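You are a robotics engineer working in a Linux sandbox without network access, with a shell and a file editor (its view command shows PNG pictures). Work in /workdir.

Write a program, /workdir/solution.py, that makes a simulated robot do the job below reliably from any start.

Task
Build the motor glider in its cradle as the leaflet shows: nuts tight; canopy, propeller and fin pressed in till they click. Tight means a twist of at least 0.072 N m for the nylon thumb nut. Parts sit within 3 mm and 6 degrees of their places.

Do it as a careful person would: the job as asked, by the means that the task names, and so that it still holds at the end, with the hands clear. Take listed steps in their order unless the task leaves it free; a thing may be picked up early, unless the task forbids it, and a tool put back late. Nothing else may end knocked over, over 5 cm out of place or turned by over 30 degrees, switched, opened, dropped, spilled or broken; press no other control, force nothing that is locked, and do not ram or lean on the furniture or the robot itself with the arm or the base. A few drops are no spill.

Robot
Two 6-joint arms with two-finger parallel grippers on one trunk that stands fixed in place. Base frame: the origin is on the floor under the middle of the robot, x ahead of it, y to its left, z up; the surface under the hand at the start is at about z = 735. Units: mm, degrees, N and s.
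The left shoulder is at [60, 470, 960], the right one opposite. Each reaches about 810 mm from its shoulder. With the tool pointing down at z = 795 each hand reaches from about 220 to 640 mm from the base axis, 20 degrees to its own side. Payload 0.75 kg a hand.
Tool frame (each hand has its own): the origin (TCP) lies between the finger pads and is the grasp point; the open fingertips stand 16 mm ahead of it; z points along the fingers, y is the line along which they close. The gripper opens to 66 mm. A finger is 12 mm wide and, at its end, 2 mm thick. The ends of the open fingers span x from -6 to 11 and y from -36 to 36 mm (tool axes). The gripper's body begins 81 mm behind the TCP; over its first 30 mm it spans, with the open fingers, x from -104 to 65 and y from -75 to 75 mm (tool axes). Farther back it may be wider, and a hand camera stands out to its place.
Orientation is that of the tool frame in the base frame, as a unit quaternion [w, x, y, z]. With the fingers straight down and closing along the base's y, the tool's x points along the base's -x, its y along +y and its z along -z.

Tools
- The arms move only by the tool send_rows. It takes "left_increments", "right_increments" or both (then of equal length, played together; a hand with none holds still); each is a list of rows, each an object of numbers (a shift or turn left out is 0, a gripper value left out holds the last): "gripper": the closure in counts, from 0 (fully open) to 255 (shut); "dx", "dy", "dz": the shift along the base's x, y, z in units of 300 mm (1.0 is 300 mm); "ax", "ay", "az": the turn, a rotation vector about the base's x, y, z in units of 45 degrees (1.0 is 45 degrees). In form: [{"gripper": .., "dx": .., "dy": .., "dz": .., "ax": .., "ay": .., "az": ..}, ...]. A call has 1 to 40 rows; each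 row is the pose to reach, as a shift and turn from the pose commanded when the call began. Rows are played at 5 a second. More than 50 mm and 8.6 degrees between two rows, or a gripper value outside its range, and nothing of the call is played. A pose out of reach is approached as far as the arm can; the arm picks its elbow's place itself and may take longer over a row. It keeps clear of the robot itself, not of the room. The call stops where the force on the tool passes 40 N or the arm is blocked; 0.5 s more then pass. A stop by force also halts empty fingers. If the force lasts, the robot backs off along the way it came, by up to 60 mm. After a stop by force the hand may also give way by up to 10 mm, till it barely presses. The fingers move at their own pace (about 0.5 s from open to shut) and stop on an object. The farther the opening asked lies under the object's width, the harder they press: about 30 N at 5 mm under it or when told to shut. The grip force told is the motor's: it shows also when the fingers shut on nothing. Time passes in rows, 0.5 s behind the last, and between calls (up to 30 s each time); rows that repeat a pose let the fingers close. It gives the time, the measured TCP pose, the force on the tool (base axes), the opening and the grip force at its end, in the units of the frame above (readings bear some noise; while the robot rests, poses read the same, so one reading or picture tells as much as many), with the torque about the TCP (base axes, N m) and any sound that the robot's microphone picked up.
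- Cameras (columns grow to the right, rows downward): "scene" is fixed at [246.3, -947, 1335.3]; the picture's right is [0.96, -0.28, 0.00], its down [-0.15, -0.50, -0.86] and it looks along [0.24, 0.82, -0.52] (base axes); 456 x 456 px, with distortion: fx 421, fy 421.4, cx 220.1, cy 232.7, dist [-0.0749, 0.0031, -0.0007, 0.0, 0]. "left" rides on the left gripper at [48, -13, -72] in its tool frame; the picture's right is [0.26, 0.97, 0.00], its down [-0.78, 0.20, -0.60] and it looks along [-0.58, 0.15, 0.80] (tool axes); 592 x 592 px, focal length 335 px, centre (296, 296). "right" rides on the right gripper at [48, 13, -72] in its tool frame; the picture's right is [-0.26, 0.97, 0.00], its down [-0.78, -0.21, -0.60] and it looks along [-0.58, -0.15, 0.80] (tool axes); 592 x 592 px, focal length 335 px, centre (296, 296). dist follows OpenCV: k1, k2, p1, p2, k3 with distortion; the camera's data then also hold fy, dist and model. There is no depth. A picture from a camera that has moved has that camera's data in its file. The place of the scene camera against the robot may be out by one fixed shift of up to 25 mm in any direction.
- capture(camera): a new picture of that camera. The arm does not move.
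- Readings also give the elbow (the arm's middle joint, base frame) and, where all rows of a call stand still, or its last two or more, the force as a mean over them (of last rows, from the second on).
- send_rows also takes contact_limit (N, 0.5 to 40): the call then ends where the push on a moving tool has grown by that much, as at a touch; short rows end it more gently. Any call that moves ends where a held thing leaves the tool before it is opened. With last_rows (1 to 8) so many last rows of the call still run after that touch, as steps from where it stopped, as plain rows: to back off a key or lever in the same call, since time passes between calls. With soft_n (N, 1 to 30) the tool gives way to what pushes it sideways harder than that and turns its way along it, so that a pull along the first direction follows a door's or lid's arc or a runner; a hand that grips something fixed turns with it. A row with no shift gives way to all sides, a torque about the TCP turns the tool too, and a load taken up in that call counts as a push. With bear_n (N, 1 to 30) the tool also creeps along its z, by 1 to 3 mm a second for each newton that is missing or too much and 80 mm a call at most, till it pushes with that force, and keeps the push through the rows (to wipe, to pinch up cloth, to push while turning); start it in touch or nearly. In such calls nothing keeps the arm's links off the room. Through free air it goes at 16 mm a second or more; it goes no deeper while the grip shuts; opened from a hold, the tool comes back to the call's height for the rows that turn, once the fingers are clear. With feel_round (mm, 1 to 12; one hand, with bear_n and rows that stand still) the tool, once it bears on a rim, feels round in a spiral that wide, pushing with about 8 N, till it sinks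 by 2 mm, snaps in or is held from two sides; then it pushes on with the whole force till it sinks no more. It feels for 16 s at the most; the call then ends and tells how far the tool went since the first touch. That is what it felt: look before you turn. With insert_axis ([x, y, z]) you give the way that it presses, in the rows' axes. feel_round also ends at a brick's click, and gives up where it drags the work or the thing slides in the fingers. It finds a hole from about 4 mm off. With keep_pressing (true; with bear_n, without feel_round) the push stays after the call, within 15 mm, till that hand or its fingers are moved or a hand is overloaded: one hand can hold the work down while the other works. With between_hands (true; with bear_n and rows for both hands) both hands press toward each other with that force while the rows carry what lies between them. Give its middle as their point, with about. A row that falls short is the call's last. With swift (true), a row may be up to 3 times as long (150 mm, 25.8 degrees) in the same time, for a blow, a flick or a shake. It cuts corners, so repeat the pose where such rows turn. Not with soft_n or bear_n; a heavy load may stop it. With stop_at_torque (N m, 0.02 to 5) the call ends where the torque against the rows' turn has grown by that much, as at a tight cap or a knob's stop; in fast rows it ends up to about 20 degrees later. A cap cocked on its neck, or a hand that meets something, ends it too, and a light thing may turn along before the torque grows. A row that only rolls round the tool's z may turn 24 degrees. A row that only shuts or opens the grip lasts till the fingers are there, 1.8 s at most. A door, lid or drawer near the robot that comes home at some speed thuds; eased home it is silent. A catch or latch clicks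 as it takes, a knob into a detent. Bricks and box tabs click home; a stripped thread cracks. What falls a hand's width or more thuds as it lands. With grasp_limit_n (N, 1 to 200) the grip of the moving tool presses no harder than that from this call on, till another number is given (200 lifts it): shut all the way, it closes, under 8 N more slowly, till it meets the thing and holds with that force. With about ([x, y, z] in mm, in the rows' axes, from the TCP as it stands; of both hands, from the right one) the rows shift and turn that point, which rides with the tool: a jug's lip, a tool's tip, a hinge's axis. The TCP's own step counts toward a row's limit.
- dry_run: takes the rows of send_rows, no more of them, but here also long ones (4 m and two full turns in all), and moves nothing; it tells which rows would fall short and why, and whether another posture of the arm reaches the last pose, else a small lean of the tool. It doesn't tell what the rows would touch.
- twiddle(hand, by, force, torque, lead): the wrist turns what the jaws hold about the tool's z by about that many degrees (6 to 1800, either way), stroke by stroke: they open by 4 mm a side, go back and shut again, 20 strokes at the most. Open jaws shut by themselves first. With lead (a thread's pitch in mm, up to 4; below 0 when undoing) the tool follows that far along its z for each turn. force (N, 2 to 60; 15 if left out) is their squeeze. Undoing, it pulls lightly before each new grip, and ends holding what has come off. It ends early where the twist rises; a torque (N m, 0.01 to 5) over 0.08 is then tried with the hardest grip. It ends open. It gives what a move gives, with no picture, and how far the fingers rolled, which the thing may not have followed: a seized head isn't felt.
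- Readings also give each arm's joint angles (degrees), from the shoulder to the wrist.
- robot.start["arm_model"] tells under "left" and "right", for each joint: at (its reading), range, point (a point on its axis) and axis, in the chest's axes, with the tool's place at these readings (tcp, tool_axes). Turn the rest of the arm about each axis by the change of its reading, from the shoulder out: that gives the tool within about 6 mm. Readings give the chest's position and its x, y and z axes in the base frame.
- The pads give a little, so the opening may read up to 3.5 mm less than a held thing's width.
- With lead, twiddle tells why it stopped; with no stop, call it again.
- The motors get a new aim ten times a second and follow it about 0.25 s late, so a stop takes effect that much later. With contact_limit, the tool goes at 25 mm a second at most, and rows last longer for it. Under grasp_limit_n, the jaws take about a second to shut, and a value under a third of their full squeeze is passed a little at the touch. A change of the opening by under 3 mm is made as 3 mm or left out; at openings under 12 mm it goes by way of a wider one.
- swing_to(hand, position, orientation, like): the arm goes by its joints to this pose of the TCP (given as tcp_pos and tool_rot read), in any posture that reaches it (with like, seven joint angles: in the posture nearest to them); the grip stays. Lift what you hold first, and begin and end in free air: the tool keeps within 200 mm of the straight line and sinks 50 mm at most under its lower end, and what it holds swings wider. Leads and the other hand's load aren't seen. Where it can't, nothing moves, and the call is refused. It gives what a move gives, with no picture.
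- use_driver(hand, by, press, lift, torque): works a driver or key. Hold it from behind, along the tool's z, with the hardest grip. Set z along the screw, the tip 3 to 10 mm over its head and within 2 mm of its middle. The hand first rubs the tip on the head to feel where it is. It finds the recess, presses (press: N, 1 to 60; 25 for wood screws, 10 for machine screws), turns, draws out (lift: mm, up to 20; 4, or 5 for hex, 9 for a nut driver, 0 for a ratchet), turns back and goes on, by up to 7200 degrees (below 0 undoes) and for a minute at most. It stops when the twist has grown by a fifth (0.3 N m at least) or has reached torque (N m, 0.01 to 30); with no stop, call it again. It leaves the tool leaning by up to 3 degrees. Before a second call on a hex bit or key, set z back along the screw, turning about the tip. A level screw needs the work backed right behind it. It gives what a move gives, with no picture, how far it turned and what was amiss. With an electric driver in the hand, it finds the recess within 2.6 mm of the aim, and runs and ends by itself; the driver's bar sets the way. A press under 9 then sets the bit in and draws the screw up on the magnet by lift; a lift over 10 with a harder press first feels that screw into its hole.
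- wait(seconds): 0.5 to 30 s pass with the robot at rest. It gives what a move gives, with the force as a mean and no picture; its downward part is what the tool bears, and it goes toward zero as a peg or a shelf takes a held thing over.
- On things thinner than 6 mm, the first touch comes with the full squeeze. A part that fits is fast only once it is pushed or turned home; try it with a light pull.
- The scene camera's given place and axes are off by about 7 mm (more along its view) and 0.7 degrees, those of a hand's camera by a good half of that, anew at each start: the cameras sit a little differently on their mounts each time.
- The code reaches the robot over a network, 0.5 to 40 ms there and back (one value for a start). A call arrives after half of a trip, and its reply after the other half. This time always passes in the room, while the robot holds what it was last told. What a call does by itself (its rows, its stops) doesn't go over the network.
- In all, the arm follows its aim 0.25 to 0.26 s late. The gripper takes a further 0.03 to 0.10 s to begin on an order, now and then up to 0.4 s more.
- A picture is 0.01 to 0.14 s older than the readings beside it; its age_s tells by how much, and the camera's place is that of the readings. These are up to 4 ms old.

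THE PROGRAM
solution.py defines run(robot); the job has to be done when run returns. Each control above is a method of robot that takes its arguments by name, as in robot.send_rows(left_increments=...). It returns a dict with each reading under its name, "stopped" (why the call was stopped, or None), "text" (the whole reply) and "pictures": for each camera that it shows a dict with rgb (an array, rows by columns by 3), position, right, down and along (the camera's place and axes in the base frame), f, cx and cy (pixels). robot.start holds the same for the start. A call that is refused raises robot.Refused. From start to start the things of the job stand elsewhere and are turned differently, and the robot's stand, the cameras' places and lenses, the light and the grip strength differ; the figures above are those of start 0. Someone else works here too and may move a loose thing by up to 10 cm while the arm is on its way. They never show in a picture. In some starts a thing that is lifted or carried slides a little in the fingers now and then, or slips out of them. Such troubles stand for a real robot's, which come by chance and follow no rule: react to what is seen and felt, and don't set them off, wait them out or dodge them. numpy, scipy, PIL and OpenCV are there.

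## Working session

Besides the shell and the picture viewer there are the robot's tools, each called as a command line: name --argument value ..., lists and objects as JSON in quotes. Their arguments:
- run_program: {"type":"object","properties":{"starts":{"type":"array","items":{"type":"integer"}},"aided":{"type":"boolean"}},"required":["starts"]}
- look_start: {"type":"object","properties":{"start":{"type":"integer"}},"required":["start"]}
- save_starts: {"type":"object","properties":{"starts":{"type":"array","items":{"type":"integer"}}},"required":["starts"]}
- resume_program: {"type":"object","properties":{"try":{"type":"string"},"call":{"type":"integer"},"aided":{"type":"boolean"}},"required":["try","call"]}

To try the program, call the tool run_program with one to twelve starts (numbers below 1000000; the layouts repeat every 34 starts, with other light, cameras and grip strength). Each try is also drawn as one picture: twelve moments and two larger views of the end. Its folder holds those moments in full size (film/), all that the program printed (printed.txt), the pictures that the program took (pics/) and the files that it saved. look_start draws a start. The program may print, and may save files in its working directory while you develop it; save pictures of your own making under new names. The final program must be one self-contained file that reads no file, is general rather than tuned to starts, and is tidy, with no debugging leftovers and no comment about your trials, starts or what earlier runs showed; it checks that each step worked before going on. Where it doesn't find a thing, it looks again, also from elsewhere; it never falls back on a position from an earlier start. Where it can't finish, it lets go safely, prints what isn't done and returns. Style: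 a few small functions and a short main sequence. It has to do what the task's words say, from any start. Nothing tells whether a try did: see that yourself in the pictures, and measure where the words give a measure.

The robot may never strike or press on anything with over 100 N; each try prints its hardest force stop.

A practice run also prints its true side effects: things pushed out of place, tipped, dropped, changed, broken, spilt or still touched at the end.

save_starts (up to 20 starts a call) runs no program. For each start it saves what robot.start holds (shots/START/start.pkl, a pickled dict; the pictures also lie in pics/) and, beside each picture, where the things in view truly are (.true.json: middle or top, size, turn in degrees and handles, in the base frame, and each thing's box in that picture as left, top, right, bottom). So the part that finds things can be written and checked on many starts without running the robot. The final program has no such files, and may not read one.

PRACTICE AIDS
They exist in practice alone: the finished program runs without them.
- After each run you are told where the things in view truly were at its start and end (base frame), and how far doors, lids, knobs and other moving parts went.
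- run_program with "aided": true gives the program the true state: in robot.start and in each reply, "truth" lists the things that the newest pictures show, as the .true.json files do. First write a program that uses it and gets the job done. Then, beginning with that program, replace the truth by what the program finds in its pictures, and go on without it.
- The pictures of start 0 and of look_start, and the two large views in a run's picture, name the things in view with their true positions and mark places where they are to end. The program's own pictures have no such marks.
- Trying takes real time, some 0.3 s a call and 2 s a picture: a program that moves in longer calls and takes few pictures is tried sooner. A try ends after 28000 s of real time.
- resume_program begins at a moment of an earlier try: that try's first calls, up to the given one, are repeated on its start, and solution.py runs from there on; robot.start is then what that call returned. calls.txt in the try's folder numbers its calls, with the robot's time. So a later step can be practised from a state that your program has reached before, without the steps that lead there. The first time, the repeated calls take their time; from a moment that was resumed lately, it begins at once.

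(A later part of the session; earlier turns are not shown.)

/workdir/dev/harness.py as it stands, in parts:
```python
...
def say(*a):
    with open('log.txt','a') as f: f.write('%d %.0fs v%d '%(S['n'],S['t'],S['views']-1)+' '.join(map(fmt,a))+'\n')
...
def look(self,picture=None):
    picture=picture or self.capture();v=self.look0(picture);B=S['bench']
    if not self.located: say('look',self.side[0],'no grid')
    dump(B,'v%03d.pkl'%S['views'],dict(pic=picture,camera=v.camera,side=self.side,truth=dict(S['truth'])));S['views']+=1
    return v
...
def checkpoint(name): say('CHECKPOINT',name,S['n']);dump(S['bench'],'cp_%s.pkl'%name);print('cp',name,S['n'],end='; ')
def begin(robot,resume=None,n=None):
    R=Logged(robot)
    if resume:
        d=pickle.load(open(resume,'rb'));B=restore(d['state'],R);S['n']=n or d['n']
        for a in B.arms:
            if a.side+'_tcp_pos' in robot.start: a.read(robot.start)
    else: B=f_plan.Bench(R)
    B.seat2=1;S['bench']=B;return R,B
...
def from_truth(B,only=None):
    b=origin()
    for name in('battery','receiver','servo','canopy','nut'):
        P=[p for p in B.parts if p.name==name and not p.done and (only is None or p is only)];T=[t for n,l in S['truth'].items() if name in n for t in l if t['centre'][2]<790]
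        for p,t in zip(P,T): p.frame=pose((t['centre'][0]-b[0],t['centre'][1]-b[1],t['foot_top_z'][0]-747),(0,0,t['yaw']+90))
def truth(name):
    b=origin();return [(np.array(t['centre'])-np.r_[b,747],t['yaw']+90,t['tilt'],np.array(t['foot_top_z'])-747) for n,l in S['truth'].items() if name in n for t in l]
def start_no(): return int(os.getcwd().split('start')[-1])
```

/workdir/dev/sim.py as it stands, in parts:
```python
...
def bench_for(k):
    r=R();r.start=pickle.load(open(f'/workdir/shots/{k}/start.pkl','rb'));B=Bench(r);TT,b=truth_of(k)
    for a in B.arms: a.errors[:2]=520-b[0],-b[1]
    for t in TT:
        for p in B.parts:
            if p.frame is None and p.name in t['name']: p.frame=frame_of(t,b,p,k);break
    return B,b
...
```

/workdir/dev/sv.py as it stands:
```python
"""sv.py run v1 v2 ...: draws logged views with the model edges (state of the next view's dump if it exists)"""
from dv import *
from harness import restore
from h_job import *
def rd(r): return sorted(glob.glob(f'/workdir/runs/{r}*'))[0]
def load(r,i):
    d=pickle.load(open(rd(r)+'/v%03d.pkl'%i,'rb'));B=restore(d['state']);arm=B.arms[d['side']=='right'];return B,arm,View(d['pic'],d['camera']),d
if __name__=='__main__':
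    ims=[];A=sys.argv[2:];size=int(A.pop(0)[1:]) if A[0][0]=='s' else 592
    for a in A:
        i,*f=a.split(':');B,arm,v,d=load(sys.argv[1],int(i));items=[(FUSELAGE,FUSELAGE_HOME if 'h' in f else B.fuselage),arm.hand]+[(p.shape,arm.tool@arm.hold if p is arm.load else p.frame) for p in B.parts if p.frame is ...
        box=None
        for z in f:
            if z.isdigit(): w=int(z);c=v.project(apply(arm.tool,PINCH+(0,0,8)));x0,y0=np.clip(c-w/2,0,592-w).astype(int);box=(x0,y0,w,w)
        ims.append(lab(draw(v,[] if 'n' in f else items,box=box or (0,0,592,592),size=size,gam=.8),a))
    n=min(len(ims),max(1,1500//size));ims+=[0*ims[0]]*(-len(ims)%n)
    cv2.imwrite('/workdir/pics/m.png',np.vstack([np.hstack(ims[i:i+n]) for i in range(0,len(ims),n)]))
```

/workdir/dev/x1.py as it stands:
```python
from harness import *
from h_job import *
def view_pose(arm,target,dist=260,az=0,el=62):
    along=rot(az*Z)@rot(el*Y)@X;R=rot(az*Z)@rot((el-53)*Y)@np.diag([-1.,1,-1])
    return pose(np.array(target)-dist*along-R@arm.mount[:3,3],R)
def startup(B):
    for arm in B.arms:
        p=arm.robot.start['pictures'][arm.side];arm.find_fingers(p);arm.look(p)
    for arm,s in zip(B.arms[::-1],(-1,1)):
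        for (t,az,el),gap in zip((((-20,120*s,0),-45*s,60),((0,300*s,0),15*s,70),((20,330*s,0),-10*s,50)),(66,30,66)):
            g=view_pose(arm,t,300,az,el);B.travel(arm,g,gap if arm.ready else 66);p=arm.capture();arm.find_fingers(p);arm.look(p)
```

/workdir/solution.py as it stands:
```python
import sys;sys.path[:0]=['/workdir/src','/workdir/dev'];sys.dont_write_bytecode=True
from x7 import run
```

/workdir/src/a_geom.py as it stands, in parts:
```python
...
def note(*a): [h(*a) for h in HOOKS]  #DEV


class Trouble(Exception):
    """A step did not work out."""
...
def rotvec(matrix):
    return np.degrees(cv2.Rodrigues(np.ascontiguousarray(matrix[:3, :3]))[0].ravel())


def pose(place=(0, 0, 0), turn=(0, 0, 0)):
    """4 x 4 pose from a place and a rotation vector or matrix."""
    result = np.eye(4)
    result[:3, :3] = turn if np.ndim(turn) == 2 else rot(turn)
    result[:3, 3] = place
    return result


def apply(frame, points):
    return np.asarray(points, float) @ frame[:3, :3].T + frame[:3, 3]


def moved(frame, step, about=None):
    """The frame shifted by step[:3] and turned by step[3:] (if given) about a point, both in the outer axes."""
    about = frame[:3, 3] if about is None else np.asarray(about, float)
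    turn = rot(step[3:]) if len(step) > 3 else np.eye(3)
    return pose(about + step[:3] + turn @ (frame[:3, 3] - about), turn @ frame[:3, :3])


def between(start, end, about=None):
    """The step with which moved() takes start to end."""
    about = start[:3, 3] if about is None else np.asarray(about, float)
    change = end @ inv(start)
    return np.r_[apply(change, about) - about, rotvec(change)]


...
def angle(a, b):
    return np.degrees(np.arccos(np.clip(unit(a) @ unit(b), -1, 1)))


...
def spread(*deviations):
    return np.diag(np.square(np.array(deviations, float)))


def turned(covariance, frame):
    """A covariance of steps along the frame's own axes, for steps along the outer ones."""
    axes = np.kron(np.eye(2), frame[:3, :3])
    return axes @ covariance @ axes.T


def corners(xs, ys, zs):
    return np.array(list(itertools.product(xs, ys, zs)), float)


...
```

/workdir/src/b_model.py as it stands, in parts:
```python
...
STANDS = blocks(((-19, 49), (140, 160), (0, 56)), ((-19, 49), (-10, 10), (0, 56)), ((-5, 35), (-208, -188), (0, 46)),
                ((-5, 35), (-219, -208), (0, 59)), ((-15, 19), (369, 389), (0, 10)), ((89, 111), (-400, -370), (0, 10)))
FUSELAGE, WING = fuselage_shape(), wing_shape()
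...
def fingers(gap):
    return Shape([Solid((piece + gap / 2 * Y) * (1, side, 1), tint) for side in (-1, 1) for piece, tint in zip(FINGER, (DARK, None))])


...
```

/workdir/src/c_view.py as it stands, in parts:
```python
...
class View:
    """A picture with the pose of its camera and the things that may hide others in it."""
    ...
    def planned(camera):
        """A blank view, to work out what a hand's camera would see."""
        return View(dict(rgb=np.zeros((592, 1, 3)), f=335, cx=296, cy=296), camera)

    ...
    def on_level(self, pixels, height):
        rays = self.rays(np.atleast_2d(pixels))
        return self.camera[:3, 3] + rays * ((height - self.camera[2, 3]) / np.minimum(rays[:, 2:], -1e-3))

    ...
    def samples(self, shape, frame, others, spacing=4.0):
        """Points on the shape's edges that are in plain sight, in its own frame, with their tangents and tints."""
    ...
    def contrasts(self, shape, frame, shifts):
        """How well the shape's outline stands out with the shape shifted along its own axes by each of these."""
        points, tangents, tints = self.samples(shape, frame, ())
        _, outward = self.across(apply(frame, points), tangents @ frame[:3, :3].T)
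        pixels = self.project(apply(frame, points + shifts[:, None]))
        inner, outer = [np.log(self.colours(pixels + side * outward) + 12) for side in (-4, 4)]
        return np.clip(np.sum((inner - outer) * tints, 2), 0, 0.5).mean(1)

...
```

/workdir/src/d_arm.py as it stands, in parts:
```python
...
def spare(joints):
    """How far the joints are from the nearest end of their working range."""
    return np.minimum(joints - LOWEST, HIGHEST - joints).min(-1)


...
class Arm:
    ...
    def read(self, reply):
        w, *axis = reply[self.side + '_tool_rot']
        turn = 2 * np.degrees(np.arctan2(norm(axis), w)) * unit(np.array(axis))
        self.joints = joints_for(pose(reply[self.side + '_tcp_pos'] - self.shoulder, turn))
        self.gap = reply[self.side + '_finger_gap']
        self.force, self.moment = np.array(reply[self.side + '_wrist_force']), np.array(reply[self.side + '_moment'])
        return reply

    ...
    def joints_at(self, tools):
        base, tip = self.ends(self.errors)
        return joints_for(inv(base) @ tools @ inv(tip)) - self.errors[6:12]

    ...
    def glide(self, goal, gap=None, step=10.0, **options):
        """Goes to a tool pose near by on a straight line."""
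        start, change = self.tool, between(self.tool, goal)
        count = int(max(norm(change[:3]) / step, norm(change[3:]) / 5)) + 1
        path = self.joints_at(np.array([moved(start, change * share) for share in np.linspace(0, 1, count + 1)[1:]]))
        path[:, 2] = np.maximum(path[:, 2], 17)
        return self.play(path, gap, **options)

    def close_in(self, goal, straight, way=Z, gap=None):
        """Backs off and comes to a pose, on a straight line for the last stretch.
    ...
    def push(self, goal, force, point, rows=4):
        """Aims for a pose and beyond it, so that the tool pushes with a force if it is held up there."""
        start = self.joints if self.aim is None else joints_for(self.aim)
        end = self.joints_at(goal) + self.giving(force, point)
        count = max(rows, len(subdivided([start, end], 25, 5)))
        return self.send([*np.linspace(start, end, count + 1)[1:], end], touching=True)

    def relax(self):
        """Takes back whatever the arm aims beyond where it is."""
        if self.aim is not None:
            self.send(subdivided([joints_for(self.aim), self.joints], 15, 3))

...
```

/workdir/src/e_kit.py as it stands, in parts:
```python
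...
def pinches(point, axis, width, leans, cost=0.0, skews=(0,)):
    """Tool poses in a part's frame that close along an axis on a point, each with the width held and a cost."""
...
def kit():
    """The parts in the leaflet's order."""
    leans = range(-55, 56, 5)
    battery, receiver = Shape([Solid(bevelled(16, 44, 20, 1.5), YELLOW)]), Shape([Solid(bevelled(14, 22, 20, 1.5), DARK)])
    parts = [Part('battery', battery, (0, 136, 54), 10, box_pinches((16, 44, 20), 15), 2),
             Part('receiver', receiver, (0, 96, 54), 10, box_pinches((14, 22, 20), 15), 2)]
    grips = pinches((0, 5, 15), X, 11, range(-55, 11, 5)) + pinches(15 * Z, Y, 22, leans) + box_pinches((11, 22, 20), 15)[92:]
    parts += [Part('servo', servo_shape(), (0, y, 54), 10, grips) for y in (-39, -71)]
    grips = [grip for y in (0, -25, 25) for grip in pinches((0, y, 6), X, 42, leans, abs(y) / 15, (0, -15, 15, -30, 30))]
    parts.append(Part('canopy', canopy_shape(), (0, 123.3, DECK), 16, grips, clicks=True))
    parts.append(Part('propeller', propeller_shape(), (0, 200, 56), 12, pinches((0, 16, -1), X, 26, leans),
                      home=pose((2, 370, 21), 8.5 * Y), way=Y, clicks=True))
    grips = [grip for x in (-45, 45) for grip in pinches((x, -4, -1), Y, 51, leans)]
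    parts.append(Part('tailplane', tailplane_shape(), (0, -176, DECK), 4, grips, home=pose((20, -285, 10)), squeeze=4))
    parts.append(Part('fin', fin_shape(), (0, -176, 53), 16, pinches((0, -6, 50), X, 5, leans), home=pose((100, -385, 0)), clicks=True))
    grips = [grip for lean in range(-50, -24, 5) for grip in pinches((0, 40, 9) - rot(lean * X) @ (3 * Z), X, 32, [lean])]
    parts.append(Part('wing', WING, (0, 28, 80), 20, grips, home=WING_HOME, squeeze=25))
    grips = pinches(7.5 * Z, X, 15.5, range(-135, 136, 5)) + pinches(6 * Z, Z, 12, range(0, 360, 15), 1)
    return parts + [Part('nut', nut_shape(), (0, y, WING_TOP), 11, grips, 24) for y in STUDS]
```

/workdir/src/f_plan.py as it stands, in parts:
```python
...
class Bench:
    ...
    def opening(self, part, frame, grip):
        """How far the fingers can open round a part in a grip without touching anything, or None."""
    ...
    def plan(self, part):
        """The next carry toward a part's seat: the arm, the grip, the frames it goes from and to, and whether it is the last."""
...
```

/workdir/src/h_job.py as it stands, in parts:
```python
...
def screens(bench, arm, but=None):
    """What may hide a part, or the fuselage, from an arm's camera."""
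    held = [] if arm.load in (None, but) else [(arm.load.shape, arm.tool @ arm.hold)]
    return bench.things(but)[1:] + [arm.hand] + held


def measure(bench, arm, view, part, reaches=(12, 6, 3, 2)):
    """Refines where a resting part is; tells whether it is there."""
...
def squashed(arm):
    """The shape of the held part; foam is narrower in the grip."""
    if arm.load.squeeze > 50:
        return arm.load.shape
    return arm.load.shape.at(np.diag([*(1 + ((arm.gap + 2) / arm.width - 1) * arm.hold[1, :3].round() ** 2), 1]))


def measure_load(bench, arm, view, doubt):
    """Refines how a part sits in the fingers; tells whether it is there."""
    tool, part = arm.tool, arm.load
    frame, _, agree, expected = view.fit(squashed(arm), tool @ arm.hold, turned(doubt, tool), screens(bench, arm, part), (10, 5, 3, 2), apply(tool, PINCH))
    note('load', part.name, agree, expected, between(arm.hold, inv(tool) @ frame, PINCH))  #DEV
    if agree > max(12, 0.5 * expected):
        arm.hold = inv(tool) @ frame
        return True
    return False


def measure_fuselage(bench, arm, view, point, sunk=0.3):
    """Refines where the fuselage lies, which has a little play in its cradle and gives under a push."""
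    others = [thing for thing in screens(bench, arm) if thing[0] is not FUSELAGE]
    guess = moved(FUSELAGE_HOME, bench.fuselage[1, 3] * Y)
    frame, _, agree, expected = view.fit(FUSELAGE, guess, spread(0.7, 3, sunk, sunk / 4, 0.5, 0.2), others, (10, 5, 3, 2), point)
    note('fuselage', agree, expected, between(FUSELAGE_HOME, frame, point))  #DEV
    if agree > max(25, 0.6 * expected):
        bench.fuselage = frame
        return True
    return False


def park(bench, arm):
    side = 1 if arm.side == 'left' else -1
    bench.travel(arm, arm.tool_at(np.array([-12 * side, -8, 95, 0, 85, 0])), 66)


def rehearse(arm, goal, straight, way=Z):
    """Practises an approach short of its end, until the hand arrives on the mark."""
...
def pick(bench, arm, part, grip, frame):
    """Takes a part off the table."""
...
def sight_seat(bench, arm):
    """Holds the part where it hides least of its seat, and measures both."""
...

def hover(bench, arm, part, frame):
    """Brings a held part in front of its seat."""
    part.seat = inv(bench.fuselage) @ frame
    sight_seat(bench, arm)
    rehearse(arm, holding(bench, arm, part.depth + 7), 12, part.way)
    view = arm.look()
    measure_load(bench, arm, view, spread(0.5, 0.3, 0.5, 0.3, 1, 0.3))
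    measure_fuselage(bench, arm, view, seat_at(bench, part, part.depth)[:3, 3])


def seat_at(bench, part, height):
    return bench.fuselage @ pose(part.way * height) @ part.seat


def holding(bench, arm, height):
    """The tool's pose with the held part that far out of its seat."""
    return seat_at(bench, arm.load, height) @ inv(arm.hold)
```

View /workdir/pics/m.png

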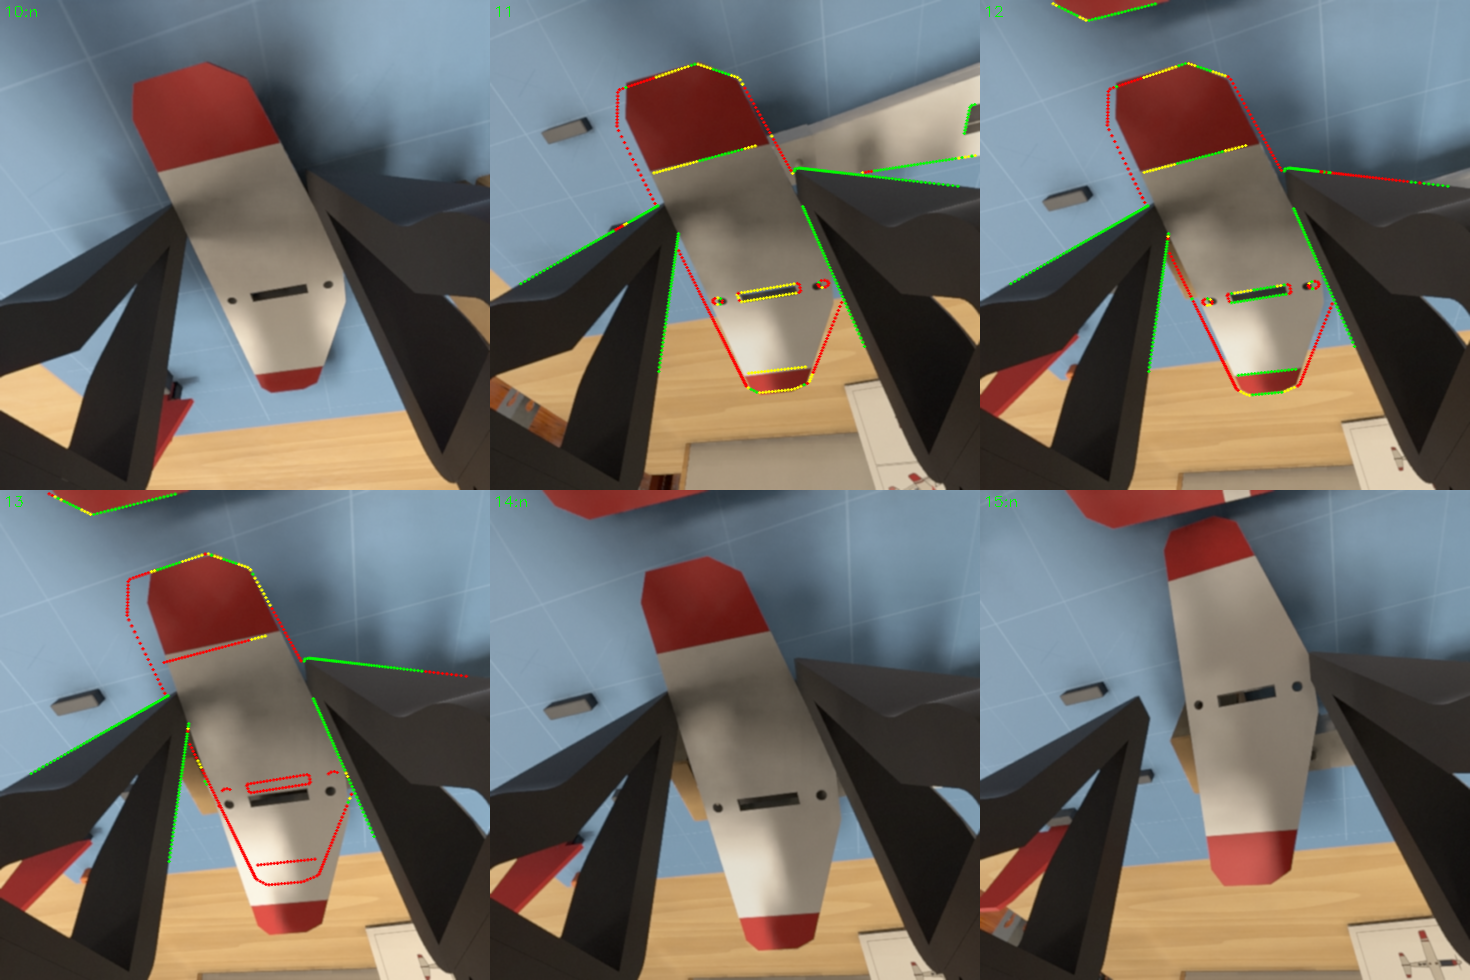

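```bash
cd /workdir; cat > dev/t8.py <<'E'
from sv import *
from sim import bench_for
B,arm,v,d=load('028_start11',11);print(v.on_level(np.array([[544-490,131],[548-490,124],[586-490,117],[592-490,124]])*592/490,10))
for k in (11,0,8,7):
  B,b=bench_for(k);arm=B.arms[1];p=B.parts[6]
  for x in (-17,0,17):
    out=[]
    for g,_,_ in pinches((x,-1,-2),Y,57,range(-55,56,5)):
        T=B.fuselage@p.seat@g;q=arm.joints_at(T);q0=arm.joints_at(p.frame@g)
        if min(spare(q),spare(q0))>5 and angle(T[:3,2],-Z)<36:
            pts,tg,_=View.planned(T@arm.mount).samples(FUSELAGE,B.fuselage,[(p.shape,B.fuselage@p.seat),(fingers(45),T)])
            out.append((int(np.degrees(np.arcsin(T[0,2]))),int(np.sign(T[0,0])),int(q[2]),int(q[5]),len(pts),int((pts[:,1]<-100).sum())))
    print(k,b,x,out)
E
cd dev; python t8.py
```

```text
[[ -23.83 -301.26   10.  ]
 [ -26.78 -295.89   10.  ]
 [ -24.05 -269.96   10.  ]
 [ -19.46 -268.68   10.  ]]
11 [555. -20.] -17 [(29, -1, 87, 57, 0, 0), (25, -1, 82, 48, 0, 0), (25, 1, 84, -130, 55, 51), (20, -1, 77, 41, 0, 0), (20, 1, 80, -137, 97, 82), (14, -1, 72, 36, 0, 0), (14, 1, 74, -142, 97, 83), (10, -1, 65, 33, 0, 0), (10, 1, 68, -146, 96, 82), (5, -1, 58, 30, 0, 0), (5, 1, 62, -148, 62, 49), (0, -1, 50, 28, 0, 0), (-5, -1, 39, 27, 0, 0)]
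11 [555. -20.] 0 [(29, -1, 82, 53, 18, 11), (29, 1, 84, -124, 59, 37), (25, -1, 78, 45, 14, 9), (25, 1, 80, -132, 55, 37), (20, -1, 72, 39, 11, 6), (20, 1, 75, -139, 56, 38), (14, -1, 66, 35, 9, 5), (14, 1, 69, -144, 15, 6), (10, -1, 59, 31, 6, 3), (10, 1, 62, -147, 15, 6), (5, -1, 51, 29, 4, 1), (5, 1, 55, -149, 13, 5), (0, -1, 40, 27, 2, 0)]
11 [555. -20.] 17 [(29, -1, 78, 50, 47, 47), (29, 1, 80, -127, 33, 12), (25, -1, 73, 43, 47, 47), (25, 1, 75, -135, 7, 0), (20, -1, 67, 37, 48, 48), (20, 1, 69, -141, 8, 0), (14, -1, 60, 33, 49, 49), (14, 1, 63, -145, 8, 0), (10, -1, 52, 30, 49, 49), (10, 1, 55, -148, 9, 0), (5, -1, 42, 28, 49, 49)]
0 [455. -70.] -17 [(14, -1, 105, 42, 0, 0), (14, 1, 107, -136, 98, 82), (10, -1, 101, 36, 0, 0), (10, 1, 103, -142, 96, 82), (5, -1, 97, 32, 0, 0), (0, -1, 92, 29, 0, 0), (-5, -1, 87, 26, 0, 0), (-10, -1, 82, 25, 0, 0), (-14, -1, 77, 23, 0, 0), (-20, -1, 71, 22, 0, 0), (-25, -1, 66, 22, 0, 0), (-29, -1, 59, 22, 34, 34), (-35, -1, 53, 22, 33, 33)]
0 [455. -70.] 0 [(20, -1, 105, 48, 15, 10), (14, -1, 101, 40, 13, 9), (14, 1, 103, -138, 17, 6), (10, -1, 97, 35, 11, 7), (10, 1, 99, -144, 16, 6), (5, -1, 92, 31, 9, 6), (0, -1, 88, 28, 7, 5), (-5, -1, 82, 26, 5, 4), (-10, -1, 77, 24, 4, 4), (-14, -1, 71, 23, 2, 2), (-20, -1, 65, 22, 54, 54), (-25, -1, 59, 22, 55, 55), (-29, -1, 52, 22, 56, 56), (-35, -1, 43, 23, 58, 57)]
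0 [455. -70.] 17 [(20, -1, 102, 45, 48, 48), (20, 1, 104, -133, 10, 0), (14, -1, 97, 38, 48, 48), (14, 1, 99, -140, 10, 0), (10, -1, 93, 33, 49, 49), (10, 1, 95, -145, 11, 0), (5, -1, 88, 30, 49, 49), (0, -1, 83, 27, 49, 49), (-5, -1, 77, 25, 50, 50), (-10, -1, 72, 23, 99, 99), (-14, -1, 65, 23, 101, 101), (-20, -1, 59, 22, 104, 104), (-25, -1, 51, 22, 107, 106), (-29, -1, 42, 22, 57, 54)]
8 [555.  80.] -17 [(35, -1, 69, 67, 3, 0), (35, 1, 71, -110, 61, 47), (29, -1, 64, 59, 0, 0), (29, 1, 67, -119, 57, 49), (25, -1, 59, 52, 0, 0), (25, 1, 61, -126, 56, 51), (20, -1, 52, 47, 0, 0), (20, 1, 55, -131, 99, 82), (14, -1, 44, 43, 0, 0), (14, 1, 48, -135, 98, 82), (10, 1, 38, -139, 98, 83)]
8 [555.  80.] 0 [(35, -1, 64, 64, 21, 14), (35, 1, 66, -113, 62, 37), (29, -1, 59, 56, 18, 12), (29, 1, 61, -122, 60, 37), (25, -1, 53, 50, 16, 11), (25, 1, 56, -128, 57, 37), (20, -1, 44, 45, 13, 8), (20, 1, 48, -133, 58, 38), (14, 1, 39, -137, 16, 6)]
8 [555.  80.] 17 [(35, -1, 59, 60, 46, 46), (35, 1, 61, -117, 37, 14), (29, -1, 53, 53, 46, 46), (29, 1, 56, -125, 36, 13), (25, -1, 45, 47, 46, 46), (25, 1, 49, -131, 9, 0), (20, 1, 40, -136, 10, 0)]
7 [505. -20.] -17 [(25, -1, 95, 56, 0, 0), (25, 1, 96, -121, 53, 50), (20, -1, 90, 48, 0, 0), (20, 1, 92, -130, 95, 81), (14, -1, 86, 41, 0, 0), (14, 1, 88, -137, 93, 81), (10, -1, 81, 37, 0, 0), (10, 1, 83, -141, 93, 80), (5, -1, 75, 33, 0, 0), (5, 1, 78, -145, 60, 48), (0, -1, 70, 31, 0, 0), (0, 1, 72, -148, 59, 47), (-5, -1, 63, 29, 0, 0), (-10, -1, 56, 28, 0, 0), (-14, -1, 48, 27, 0, 0), (-20, -1, 37, 27, 0, 0)]
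7 [505. -20.] 0 [(25, -1, 91, 53, 21, 13), (25, 1, 92, -124, 53, 37), (20, -1, 86, 45, 19, 12), (20, 1, 88, -132, 52, 38), (14, -1, 81, 40, 17, 10), (14, 1, 84, -138, 14, 6), (10, -1, 76, 35, 15, 9), (10, 1, 78, -143, 14, 6), (5, -1, 70, 32, 13, 8), (5, 1, 73, -146, 12, 5), (0, -1, 64, 30, 11, 7), (0, 1, 67, -149, 12, 5), (-5, -1, 57, 28, 9, 6), (-10, -1, 48, 27, 8, 6), (-14, -1, 37, 27, 7, 6)]
7 [505. -20.] 17 [(25, -1, 86, 50, 50, 50), (25, 1, 88, -127, 7, 0), (20, -1, 82, 43, 50, 50), (20, 1, 84, -135, 7, 0), (14, -1, 76, 38, 51, 50), (14, 1, 79, -140, 8, 0), (10, -1, 71, 34, 51, 51), (10, 1, 73, -144, 9, 1), (5, -1, 64, 31, 51, 51), (5, 1, 67, -147, 9, 0), (0, -1, 57, 29, 52, 52), (-5, -1, 49, 28, 52, 52), (-10, -1, 38, 27, 104, 103)]
```

```bash
cd /workdir; python - <<'E'
s=open('src/e_kit.py').read()
s=s.replace("grips = [grip for x in (-45, 45) for grip in pinches((x, -4, -1), Y, 51, leans)]","grips = pinches((19, 0, -2), Y, 58, leans)[::2]")
s=s.replace("home=pose((20, -285, 10)), squeeze=4)","home=pose((20, -285, 10)), squeeze=12)")
open('src/e_kit.py','w').write(s)
s=open('src/b_model.py').read()
s=s.replace("((-15, 19), (369, 389), (0, 10)), ((89, 111), (-400, -370), (0, 10)))","((-15, 19), (369, 389), (0, 10)), ((89, 111), (-400, -370), (0, 10)),\n                ((-29, -21), (-301, -269), (0, 10)), ((61, 69), (-301, -269), (0, 10)))")
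open('src/b_model.py','w').write(s)
E
cd dev; python - <<'E'
from sim import *
B,b=bench_for(11);p=B.parts[6]
print(p.grips[:,0,0].round(2))
for k in (11,0,8,7,25,1):
    B,b=bench_for(k);p=B.parts[6]
    try:
        arm,g,a,e,last=B.plan(p);print(k,arm.side,g,last,arm.joints_at(e@p.grips[g]),B.opening(p,a,g),B.opening(p,e,g))
    except Trouble as t: print(k,t)
E
```

```text
[-0.57 -0.64 -0.71 -0.77 -0.82 -0.87 -0.91 -0.94 -0.97 -0.98 -1.   -1.   -1.   -0.98 -0.97 -0.94 -0.91 -0.87 -0.82 -0.77 -0.71 -0.64 -0.57]
11 right 9 True [28.94 52.98 50.97 -5.22 67.36 30.58] 66.0 66.0
0 right 11 True [27.34 36.03 82.7   0.   61.27 27.34] 66.0 66.0
8 the tailplane cannot be reached
7 right 10 True [30.55 46.05 63.93 -2.79 65.74 31.6 ] 66.0 66.0
25 right 8 True [34.15 56.46 44.88 -9.12 66.42 36.91] 66.0 66.0
1 right 11 True [24.85 44.56 66.65  0.   68.78 24.85] 66.0 66.0
```

```bash
cd /workdir; python - <<'E'
s=open('src/e_kit.py').read()
s=s.replace("grips = pinches((19, 0, -2), Y, 58, leans)[::2]","grips = [grip for x in (18, 21, 24) for grip in pinches((x, 0, -2), Y, 58, leans, x / 6)[::2]]")
open('src/e_kit.py','w').write(s)
s=open('src/h_job.py').read()
a=s.index("def measure_load");b=s.index("def measure_fuselage")
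s=s[:a]+'''def measure_load(bench, arm, view, doubt):
    """Refines how a part sits in the fingers, searching farther where it has slipped; tells whether it is there."""
    tool, part, shape = arm.tool, arm.load, squashed(arm)
    pinch, others = apply(tool, PINCH), screens(bench, arm, part)
    fits = [view.fit(shape, tool @ arm.hold, turned(doubt, tool), others, (10, 5, 3, 2), pinch)]
    if fits[0][2] < 0.8 * fits[0][3]:
        shifts = corners(np.arange(-9, 10, 1.5), [0], np.arange(-6, 10, 1.5))
        holds = [moved(arm.hold, np.r_[0, 0, 0, turn * Y], PINCH) for turn in range(-24, 25, 4)]
        scores = np.array([view.contrasts(shape, tool @ hold, shifts @ hold[:3, :3]) for hold in holds])
        turn, shift = np.unravel_index(scores.argmax(), scores.shape)
        fits.append(view.fit(shape, tool @ moved(holds[turn], shifts[shift]), turned(spread(2, 1, 2, 2, 4, 2), tool), others, (8, 5, 3, 2), pinch))
    frame, _, agree, expected = max(fits, key=lambda fit: fit[2] / (fit[3] + 10) * (1.1 if fit is fits[0] else 1))
    note('load', part.name, [fit[2:] for fit in fits], between(arm.hold, inv(tool) @ frame, PINCH))  #DEV
    if agree > max(12, 0.5 * expected):
        arm.hold = inv(tool) @ frame
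        return True
    return False


'''+s[b:]
a=s.index("def hover");b=s.index("def seat_at")
s=s[:a]+s[b:]+'''

def offset(bench, arm):
    """How far the held part is out of its seat, and how far beside it."""
    shift = between(seat_at(bench, arm.load, 0), arm.tool @ arm.hold)[:3]
    return shift @ arm.load.way, shift - shift @ arm.load.way * arm.load.way


def check_load(bench, arm, sunk=0.3):
    """Measures the held part and the fuselage from where the hand is."""
    view = arm.look()
    measure_load(bench, arm, view, spread(0.7, 0.3, 0.7, 0.5, 2, 0.3))
    measure_fuselage(bench, arm, view, seat_at(bench, arm.load, arm.load.depth)[:3, 3], sunk)
    note('offset', *offset(bench, arm), rotvec(arm.tool @ arm.hold @ inv(seat_at(bench, arm.load, 0))))  #DEV


def hover(bench, arm):
    """Brings the held part in front of its seat."""
    part = arm.load
    sight_seat(bench, arm)
    rehearse(arm, holding(bench, arm, part.depth + 7), 12, part.way)
    check_load(bench, arm)


def enter(bench, arm):
    """Offers the held part to its seat again and again, until it goes in instead of meeting the rim."""
    part, allowance = arm.load, np.zeros(3)
    height = max(part.depth - 7, -2)
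    for attempt in range(12):
        arm.close_in(pose(allowance) @ holding(bench, arm, height), 12 - allowance @ part.way, part.way)
        out, aside = offset(bench, arm)
        note('peck', out - height, aside, arm.force)  #DEV
        allowance = 0.4 * aside + (out - height) * part.way
        if out < max(height, 0) + 1.5 or attempt % 3 == 2:
            check_load(bench, arm, 2)
            if offset(bench, arm)[0] < max(height, 0) + 2.5:
                return
    raise Trouble(f'the {part.name} does not go in')


def press(bench, arm):
    """Pushes the held part home: lightly, or harder and harder until it clicks."""
    part, clicked = arm.load, False
    for force in np.arange(3, 32, 1.5) if part.clicks else [2]:
        clicked = bool(arm.push(holding(bench, arm, 0), -force * part.way, seat_at(bench, part, 0)[:3, 3], 2).get('heard'))
        note('push', force, *offset(bench, arm), arm.force)  #DEV
        if clicked:
            break
    arm.relax()
    check_load(bench, arm, 2)
    return clicked


def release(bench, arm, gap):
    """Opens the fingers and draws them clear."""
    part = arm.load
    part.frame, arm.load = arm.tool @ arm.hold, None
    arm.grip(gap)
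    arm.glide(pose(35 * Z) @ arm.tool)
'''
open('src/h_job.py','w').write(s)
E
cat > dev/x8.py <<'E'
from harness import *
from h_job import *
from x1 import startup,view_pose
def do(B,part):
    if part.frame is None: from_truth(B,part)
    arm,grip,a,b,last=B.plan(part);say('PLAN',part.name,arm.side,grip,last,'lean',angle((b@part.grips[grip])[:3,2],-Z),arm.joints_at(b@part.grips[grip]))
    other=B.arms[arm is B.arms[0]]
    if abs(other.tool[1,3])<400 or other.tool[2,3]<150: park(B,other)
    gap=B.opening(part,b,grip);pick(B,arm,part,grip,a);part.seat=inv(B.fuselage)@b;hover(B,arm);i=B.parts.index(part);checkpoint('over%d'%i)
    enter(B,arm);say('clicked',press(B,arm));release(B,arm,gap);part.done=True
    v=arm.look();measure(B,arm,v,part);say('ENDED',between(seat_at(B,part,0),part.frame),'truth',truth(part.name),truth('fusel'));checkpoint('done%d'%i)
def run(robot):
    k=start_no();R,B=begin(robot);startup(B);checkpoint('seen');from_truth(B)
    for i in {7:(4,5),2:(4,5),11:(6,7),0:(6,7),25:(6,7),1:(6,7)}[k]:
        try: do(B,B.parts[i])
        except Trouble as t: say('TROUBLE',t);return
E
sed -i 's/from x[0-9]* import/from x8 import/' solution.py
```

```text
(no output)
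```

run_program --starts '[7,2,11,0,25,1]' --aided true

```text
start 7: the program ran to its end; ended at 107 s after 71 calls; force stops 0; side effects: none; picture: runs/036_start7/film.png
truly, at the start (base frame, mm): slim battery middle [469.0, 41.0, 757.0], turned -103.0 degrees; glider receiver middle [564.0, 410.0, 757.0], turned 140.0 degrees; tail servo middle [399.0, -322.0, 760.0], turned 123.0 degrees; tail servo middle [420.0, -411.0, 760.0], turned -13.0 degrees; glider wing middle [390.0, -20.0, 769.0], turned 0.0 degrees; glider tailplane middle [525.0, -304.0, 759.0], turned -90.0 degrees; glider canopy middle [571.0, 259.0, 759.0], turned -141.0 degrees; nylon thumb nut middle [662.0, 352.0, 753.0], turned 113.0 degrees; nylon thumb nut middle [593.0, -69.0, 753.0], turned -76.0 degrees; glider fin middle [605.0, -408.0, 789.0], turned -90.0 degrees; glider propeller middle [507.0, 361.0, 768.0], turned -180.0 degrees; glider fuselage middle [520.0, -24.0, 815.0], turned -90.0 degrees; blue project board middle [505.0, -20.0, 771.0], turned -90.0 degrees
truly, at the end (base frame, mm): slim battery middle [459.0, 4.0, 757.0], turned -103.0 degrees; glider receiver middle [552.0, 373.0, 757.0], turned 140.0 degrees; tail servo middle [390.0, -359.0, 760.0], turned 123.0 degrees; tail servo middle [412.0, -448.0, 760.0], turned -13.0 degrees; glider wing middle [380.0, -58.0, 769.0], turned 0.0 degrees; glider tailplane middle [516.0, -342.0, 759.0], turned -90.0 degrees; glider canopy middle [509.0, 64.0, 823.0], turned -90.0 degrees; nylon thumb nut middle [650.0, 316.0, 753.0], turned 113.0 degrees; nylon thumb nut middle [583.0, -106.0, 753.0], turned -76.0 degrees; glider fin middle [597.0, -445.0, 789.0], turned -90.0 degrees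; glider propeller middle [509.0, 152.0, 803.0], turned -180.0 degrees; glider fuselage middle [509.0, -62.0, 815.0], turned -90.0 degrees; blue project board middle [495.0, -58.0, 771.0], turned -90.0 degrees
cp seen 12; cp over4 28; cp done4 38; cp over5 55; cp done5 71;

start 2: the program ran to its end; ended at 145 s after 89 calls; force stops 0; side effects: none; picture: runs/036_start2/film.png
truly, at the start (base frame, mm): slim battery middle [465.0, 162.0, 757.0], turned -52.0 degrees; glider receiver middle [597.0, 331.0, 757.0], turned -3.0 degrees; tail servo middle [318.0, -300.0, 760.0], turned 7.0 degrees; tail servo middle [492.0, -206.0, 760.0], turned 156.0 degrees; glider wing middle [390.0, -70.0, 769.0], turned 0.0 degrees; glider tailplane middle [525.0, -354.0, 759.0], turned -90.0 degrees; glider canopy middle [571.0, 193.0, 759.0], turned 167.0 degrees; nylon thumb nut middle [553.0, 369.0, 753.0], turned 5.0 degrees; nylon thumb nut middle [576.0, -409.0, 753.0], turned 80.0 degrees; glider fin middle [605.0, -458.0, 789.0], turned -90.0 degrees; glider propeller middle [507.0, 311.0, 768.0], turned -180.0 degrees; glider fuselage middle [520.0, -74.0, 815.0], turned -90.0 degrees; blue project board middle [505.0, -70.0, 771.0], turned -90.0 degrees
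truly, at the end (base frame, mm): slim battery middle [466.0, 160.0, 757.0], turned -52.0 degrees; glider receiver middle [598.0, 329.0, 757.0], turned -3.0 degrees; tail servo middle [319.0, -301.0, 760.0], turned 7.0 degrees; tail servo middle [493.0, -208.0, 760.0], turned 156.0 degrees; glider wing middle [391.0, -72.0, 769.0], turned 0.0 degrees; glider tailplane middle [525.0, -356.0, 759.0], turned -90.0 degrees; glider canopy middle [377.0, 286.0, 759.0], turned -150.0 degrees; nylon thumb nut middle [554.0, 367.0, 753.0], turned 5.0 degrees; nylon thumb nut middle [576.0, -411.0, 753.0], turned 80.0 degrees; glider fin middle [605.0, -460.0, 789.0], turned -90.0 degrees; glider propeller middle [521.0, 138.0, 804.0], turned 180.0 degrees; glider fuselage middle [521.0, -76.0, 816.0], turned -90.0 degrees; blue project board middle [506.0, -72.0, 771.0], turned -90.0 degrees
cp seen 12; cp over4 30; cp done4 57; cp over5 77; cp done5 89;

start 11: the program ran to its end; ended at 53 s after 36 calls; force stops 0; side effects: none; picture: runs/036_start11/film.png
truly, at the start (base frame, mm): slim battery middle [466.0, 348.0, 757.0], turned 122.0 degrees; glider receiver middle [643.0, 236.0, 757.0], turned 51.0 degrees; tail servo middle [459.0, -469.0, 760.0], turned -128.0 degrees; tail servo middle [438.0, -335.0, 760.0], turned -105.0 degrees; glider wing middle [440.0, -20.0, 769.0], turned 0.0 degrees; glider tailplane middle [575.0, -304.0, 759.0], turned -90.0 degrees; glider canopy middle [749.0, 373.0, 759.0], turned -164.0 degrees; nylon thumb nut middle [656.0, 285.0, 753.0], turned 54.0 degrees; nylon thumb nut middle [725.0, -430.0, 753.0], turned 57.0 degrees; glider fin middle [655.0, -408.0, 789.0], turned -90.0 degrees; glider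 propeller middle [557.0, 361.0, 768.0], turned -180.0 degrees; glider fuselage middle [570.0, -24.0, 815.0], turned -90.0 degrees; blue project board middle [555.0, -20.0, 771.0], turned -90.0 degrees
truly, at the end (base frame, mm): slim battery middle [466.0, 348.0, 757.0], turned 122.0 degrees; glider receiver middle [643.0, 236.0, 757.0], turned 51.0 degrees; tail servo middle [459.0, -469.0, 760.0], turned -128.0 degrees; tail servo middle [438.0, -335.0, 760.0], turned -105.0 degrees; glider wing middle [440.0, -20.0, 769.0], turned 0.0 degrees; glider tailplane middle [568.0, -195.0, 813.0], turned -91.0 degrees; glider canopy middle [749.0, 373.0, 759.0], turned -164.0 degrees; nylon thumb nut middle [656.0, 285.0, 753.0], turned 54.0 degrees; nylon thumb nut middle [725.0, -430.0, 753.0], turned 57.0 degrees; glider fin middle [655.0, -408.0, 789.0], turned -90.0 degrees; glider propeller middle [557.0, 360.0, 768.0], turned -180.0 degrees; blue project board middle [555.0, -20.0, 771.0], turned -90.0 degrees; glider fuselage middle [569.0, -23.0, 815.0], turned -90.0 degrees; carbon arm middle [299.0, 684.0, 952.0], turned 3.0 degrees; racing drone middle [508.0, 781.0, 963.0], turned -2.0 degrees
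cp seen 12; cp over6 28; cp done6 36;

start 0: the program ran to its end; ended at 123 s after 68 calls; force stops 0; side effects: gl fin is still touched; gl body does not stay where it was left; picture: runs/036_start0/film.png
truly, at the start (base frame, mm): slim battery middle [461.0, 189.0, 757.0], turned 68.0 degrees; glider receiver middle [589.0, 348.0, 757.0], turned 80.0 degrees; tail servo middle [394.0, -507.0, 760.0], turned 123.0 degrees; tail servo middle [346.0, -396.0, 760.0], turned 98.0 degrees; glider wing middle [340.0, -70.0, 769.0], turned 0.0 degrees; glider tailplane middle [475.0, -354.0, 759.0], turned -90.0 degrees; glider canopy middle [532.0, -7.0, 759.0], turned -123.0 degrees; nylon thumb nut middle [519.0, -125.0, 753.0], turned 34.0 degrees; nylon thumb nut middle [557.0, -115.0, 753.0], turned -164.0 degrees; glider fin middle [555.0, -458.0, 789.0], turned -90.0 degrees; glider propeller middle [457.0, 311.0, 768.0], turned -180.0 degrees; glider fuselage middle [470.0, -74.0, 815.0], turned -90.0 degrees; blue project board middle [455.0, -70.0, 771.0], turned -90.0 degrees
truly, at the end (base frame, mm): slim battery middle [461.0, 189.0, 757.0], turned 68.0 degrees; glider receiver middle [589.0, 348.0, 757.0], turned 80.0 degrees; tail servo middle [394.0, -507.0, 760.0], turned 123.0 degrees; tail servo middle [346.0, -396.0, 760.0], turned 98.0 degrees; glider wing middle [335.0, -71.0, 769.0], turned -5.0 degrees; glider tailplane middle [426.0, -249.0, 813.0], turned -89.0 degrees; glider canopy middle [532.0, -7.0, 759.0], turned -123.0 degrees; nylon thumb nut middle [557.0, -115.0, 753.0], turned -164.0 degrees; glider fin middle [472.0, -249.0, 856.0], turned -90.0 degrees; glider propeller middle [457.0, 311.0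, 768.0], turned -180.0 degrees; blue project board middle [455.0, -70.0, 771.0], turned -90.0 degrees; glider fuselage middle [470.0, -74.0, 815.0], turned -90.0 degrees; drone prop middle [596.0, 659.0, 953.0], turned -7.0 degrees; racing drone middle [408.0, 731.0, 963.0], turned -2.0 degrees; drone prop middle [710.0, 664.0, 953.0], turned 1.0 degrees
cp seen 12; cp over6 29; cp done6 37; cp over7 52;

start 25: the program ran to its end; ended at 46 s after 26 calls; force stops 0; side effects: none; picture: runs/036_start25/film.png
truly, at the start (base frame, mm): slim battery middle [544.0, 502.0, 743.0], turned -172.0 degrees; glider receiver middle [615.0, 274.0, 757.0], turned -17.0 degrees; tail servo middle [531.0, -351.0, 760.0], turned 90.0 degrees; tail servo middle [515.0, -139.0, 760.0], turned 35.0 degrees; glider wing middle [440.0, 30.0, 769.0], turned 0.0 degrees; glider tailplane middle [575.0, -254.0, 759.0], turned -90.0 degrees; glider canopy middle [721.0, 460.0, 759.0], turned 71.0 degrees; nylon thumb nut middle [590.0, 313.0, 753.0], turned 108.0 degrees; nylon thumb nut middle [615.0, -189.0, 753.0], turned -13.0 degrees; glider fin middle [655.0, -358.0, 789.0], turned -90.0 degrees; glider propeller middle [557.0, 411.0, 768.0], turned -180.0 degrees; glider fuselage middle [570.0, 26.0, 815.0], turned -90.0 degrees; blue project board middle [555.0, 30.0, 771.0], turned -90.0 degrees
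truly, at the end (base frame, mm): slim battery middle [544.0, 502.0, 743.0], turned -172.0 degrees; glider receiver middle [615.0, 274.0, 757.0], turned -17.0 degrees; tail servo middle [531.0, -351.0, 760.0], turned 90.0 degrees; tail servo middle [515.0, -139.0, 760.0], turned 35.0 degrees; glider wing middle [440.0, 30.0, 769.0], turned 0.0 degrees; glider tailplane middle [578.0, -246.0, 760.0], turned 103.0 degrees; glider canopy middle [721.0, 460.0, 759.0], turned 71.0 degrees; nylon thumb nut middle [590.0, 313.0, 753.0], turned 108.0 degrees; nylon thumb nut middle [615.0, -189.0, 753.0], turned -13.0 degrees; glider fin middle [655.0, -358.0, 789.0], turned -90.0 degrees; glider propeller middle [557.0, 411.0, 768.0], turned -180.0 degrees; glider fuselage middle [570.0, 26.0, 815.0], turned -90.0 degrees; blue project board middle [555.0, 30.0, 771.0], turned -90.0 degrees
cp seen 12;

start 1: the program ran to its end; ended at 123 s after 68 calls; force stops 0; side effects: gl fin is still touched; picture: runs/036_start1/film.png
truly, at the start (base frame, mm): slim battery middle [521.0, 176.0, 757.0], turned 65.0 degrees; glider receiver middle [714.0, 311.0, 745.0], turned 149.0 degrees; tail servo middle [319.0, -157.0, 760.0], turned 113.0 degrees; tail servo middle [471.0, -497.0, 760.0], turned 147.0 degrees; glider wing middle [390.0, -70.0, 769.0], turned 0.0 degrees; glider tailplane middle [525.0, -354.0, 759.0], turned -90.0 degrees; glider canopy middle [615.0, 215.0, 759.0], turned -90.0 degrees; glider fin middle [605.0, -458.0, 789.0], turned -90.0 degrees; glider propeller middle [507.0, 311.0, 768.0], turned -180.0 degrees; glider fuselage middle [520.0, -74.0, 815.0], turned -90.0 degrees; blue project board middle [505.0, -70.0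, 771.0], turned -90.0 degrees
truly, at the end (base frame, mm): slim battery middle [521.0, 176.0, 757.0], turned 65.0 degrees; glider receiver middle [714.0, 311.0, 745.0], turned 149.0 degrees; tail servo middle [318.0, -157.0, 760.0], turned 111.0 degrees; tail servo middle [471.0, -497.0, 760.0], turned 147.0 degrees; glider wing middle [361.0, -68.0, 770.0], turned 0.0 degrees; glider tailplane middle [472.0, -247.0, 785.0], turned -88.0 degrees; glider canopy middle [615.0, 215.0, 759.0], turned -90.0 degrees; nylon thumb nut middle [551.0, -235.0, 753.0], turned -132.0 degrees; glider fin middle [518.0, -250.0, 849.0], turned -90.0 degrees; glider propeller middle [507.0, 311.0, 768.0], turned -180.0 degrees; blue project board middle [505.0, -70.0, 771.0], turned -90.0 degrees; glider fuselage middle [525.0, -68.0, 813.0], turned -89.0 degrees; carbon arm middle [249.0, 634.0, 952.0], turned 3.0 degrees; drone prop middle [646.0, 659.0, 953.0], turned -7.0 degrees
cp seen 12; cp over6 28; cp done6 36; cp over7 52;
```

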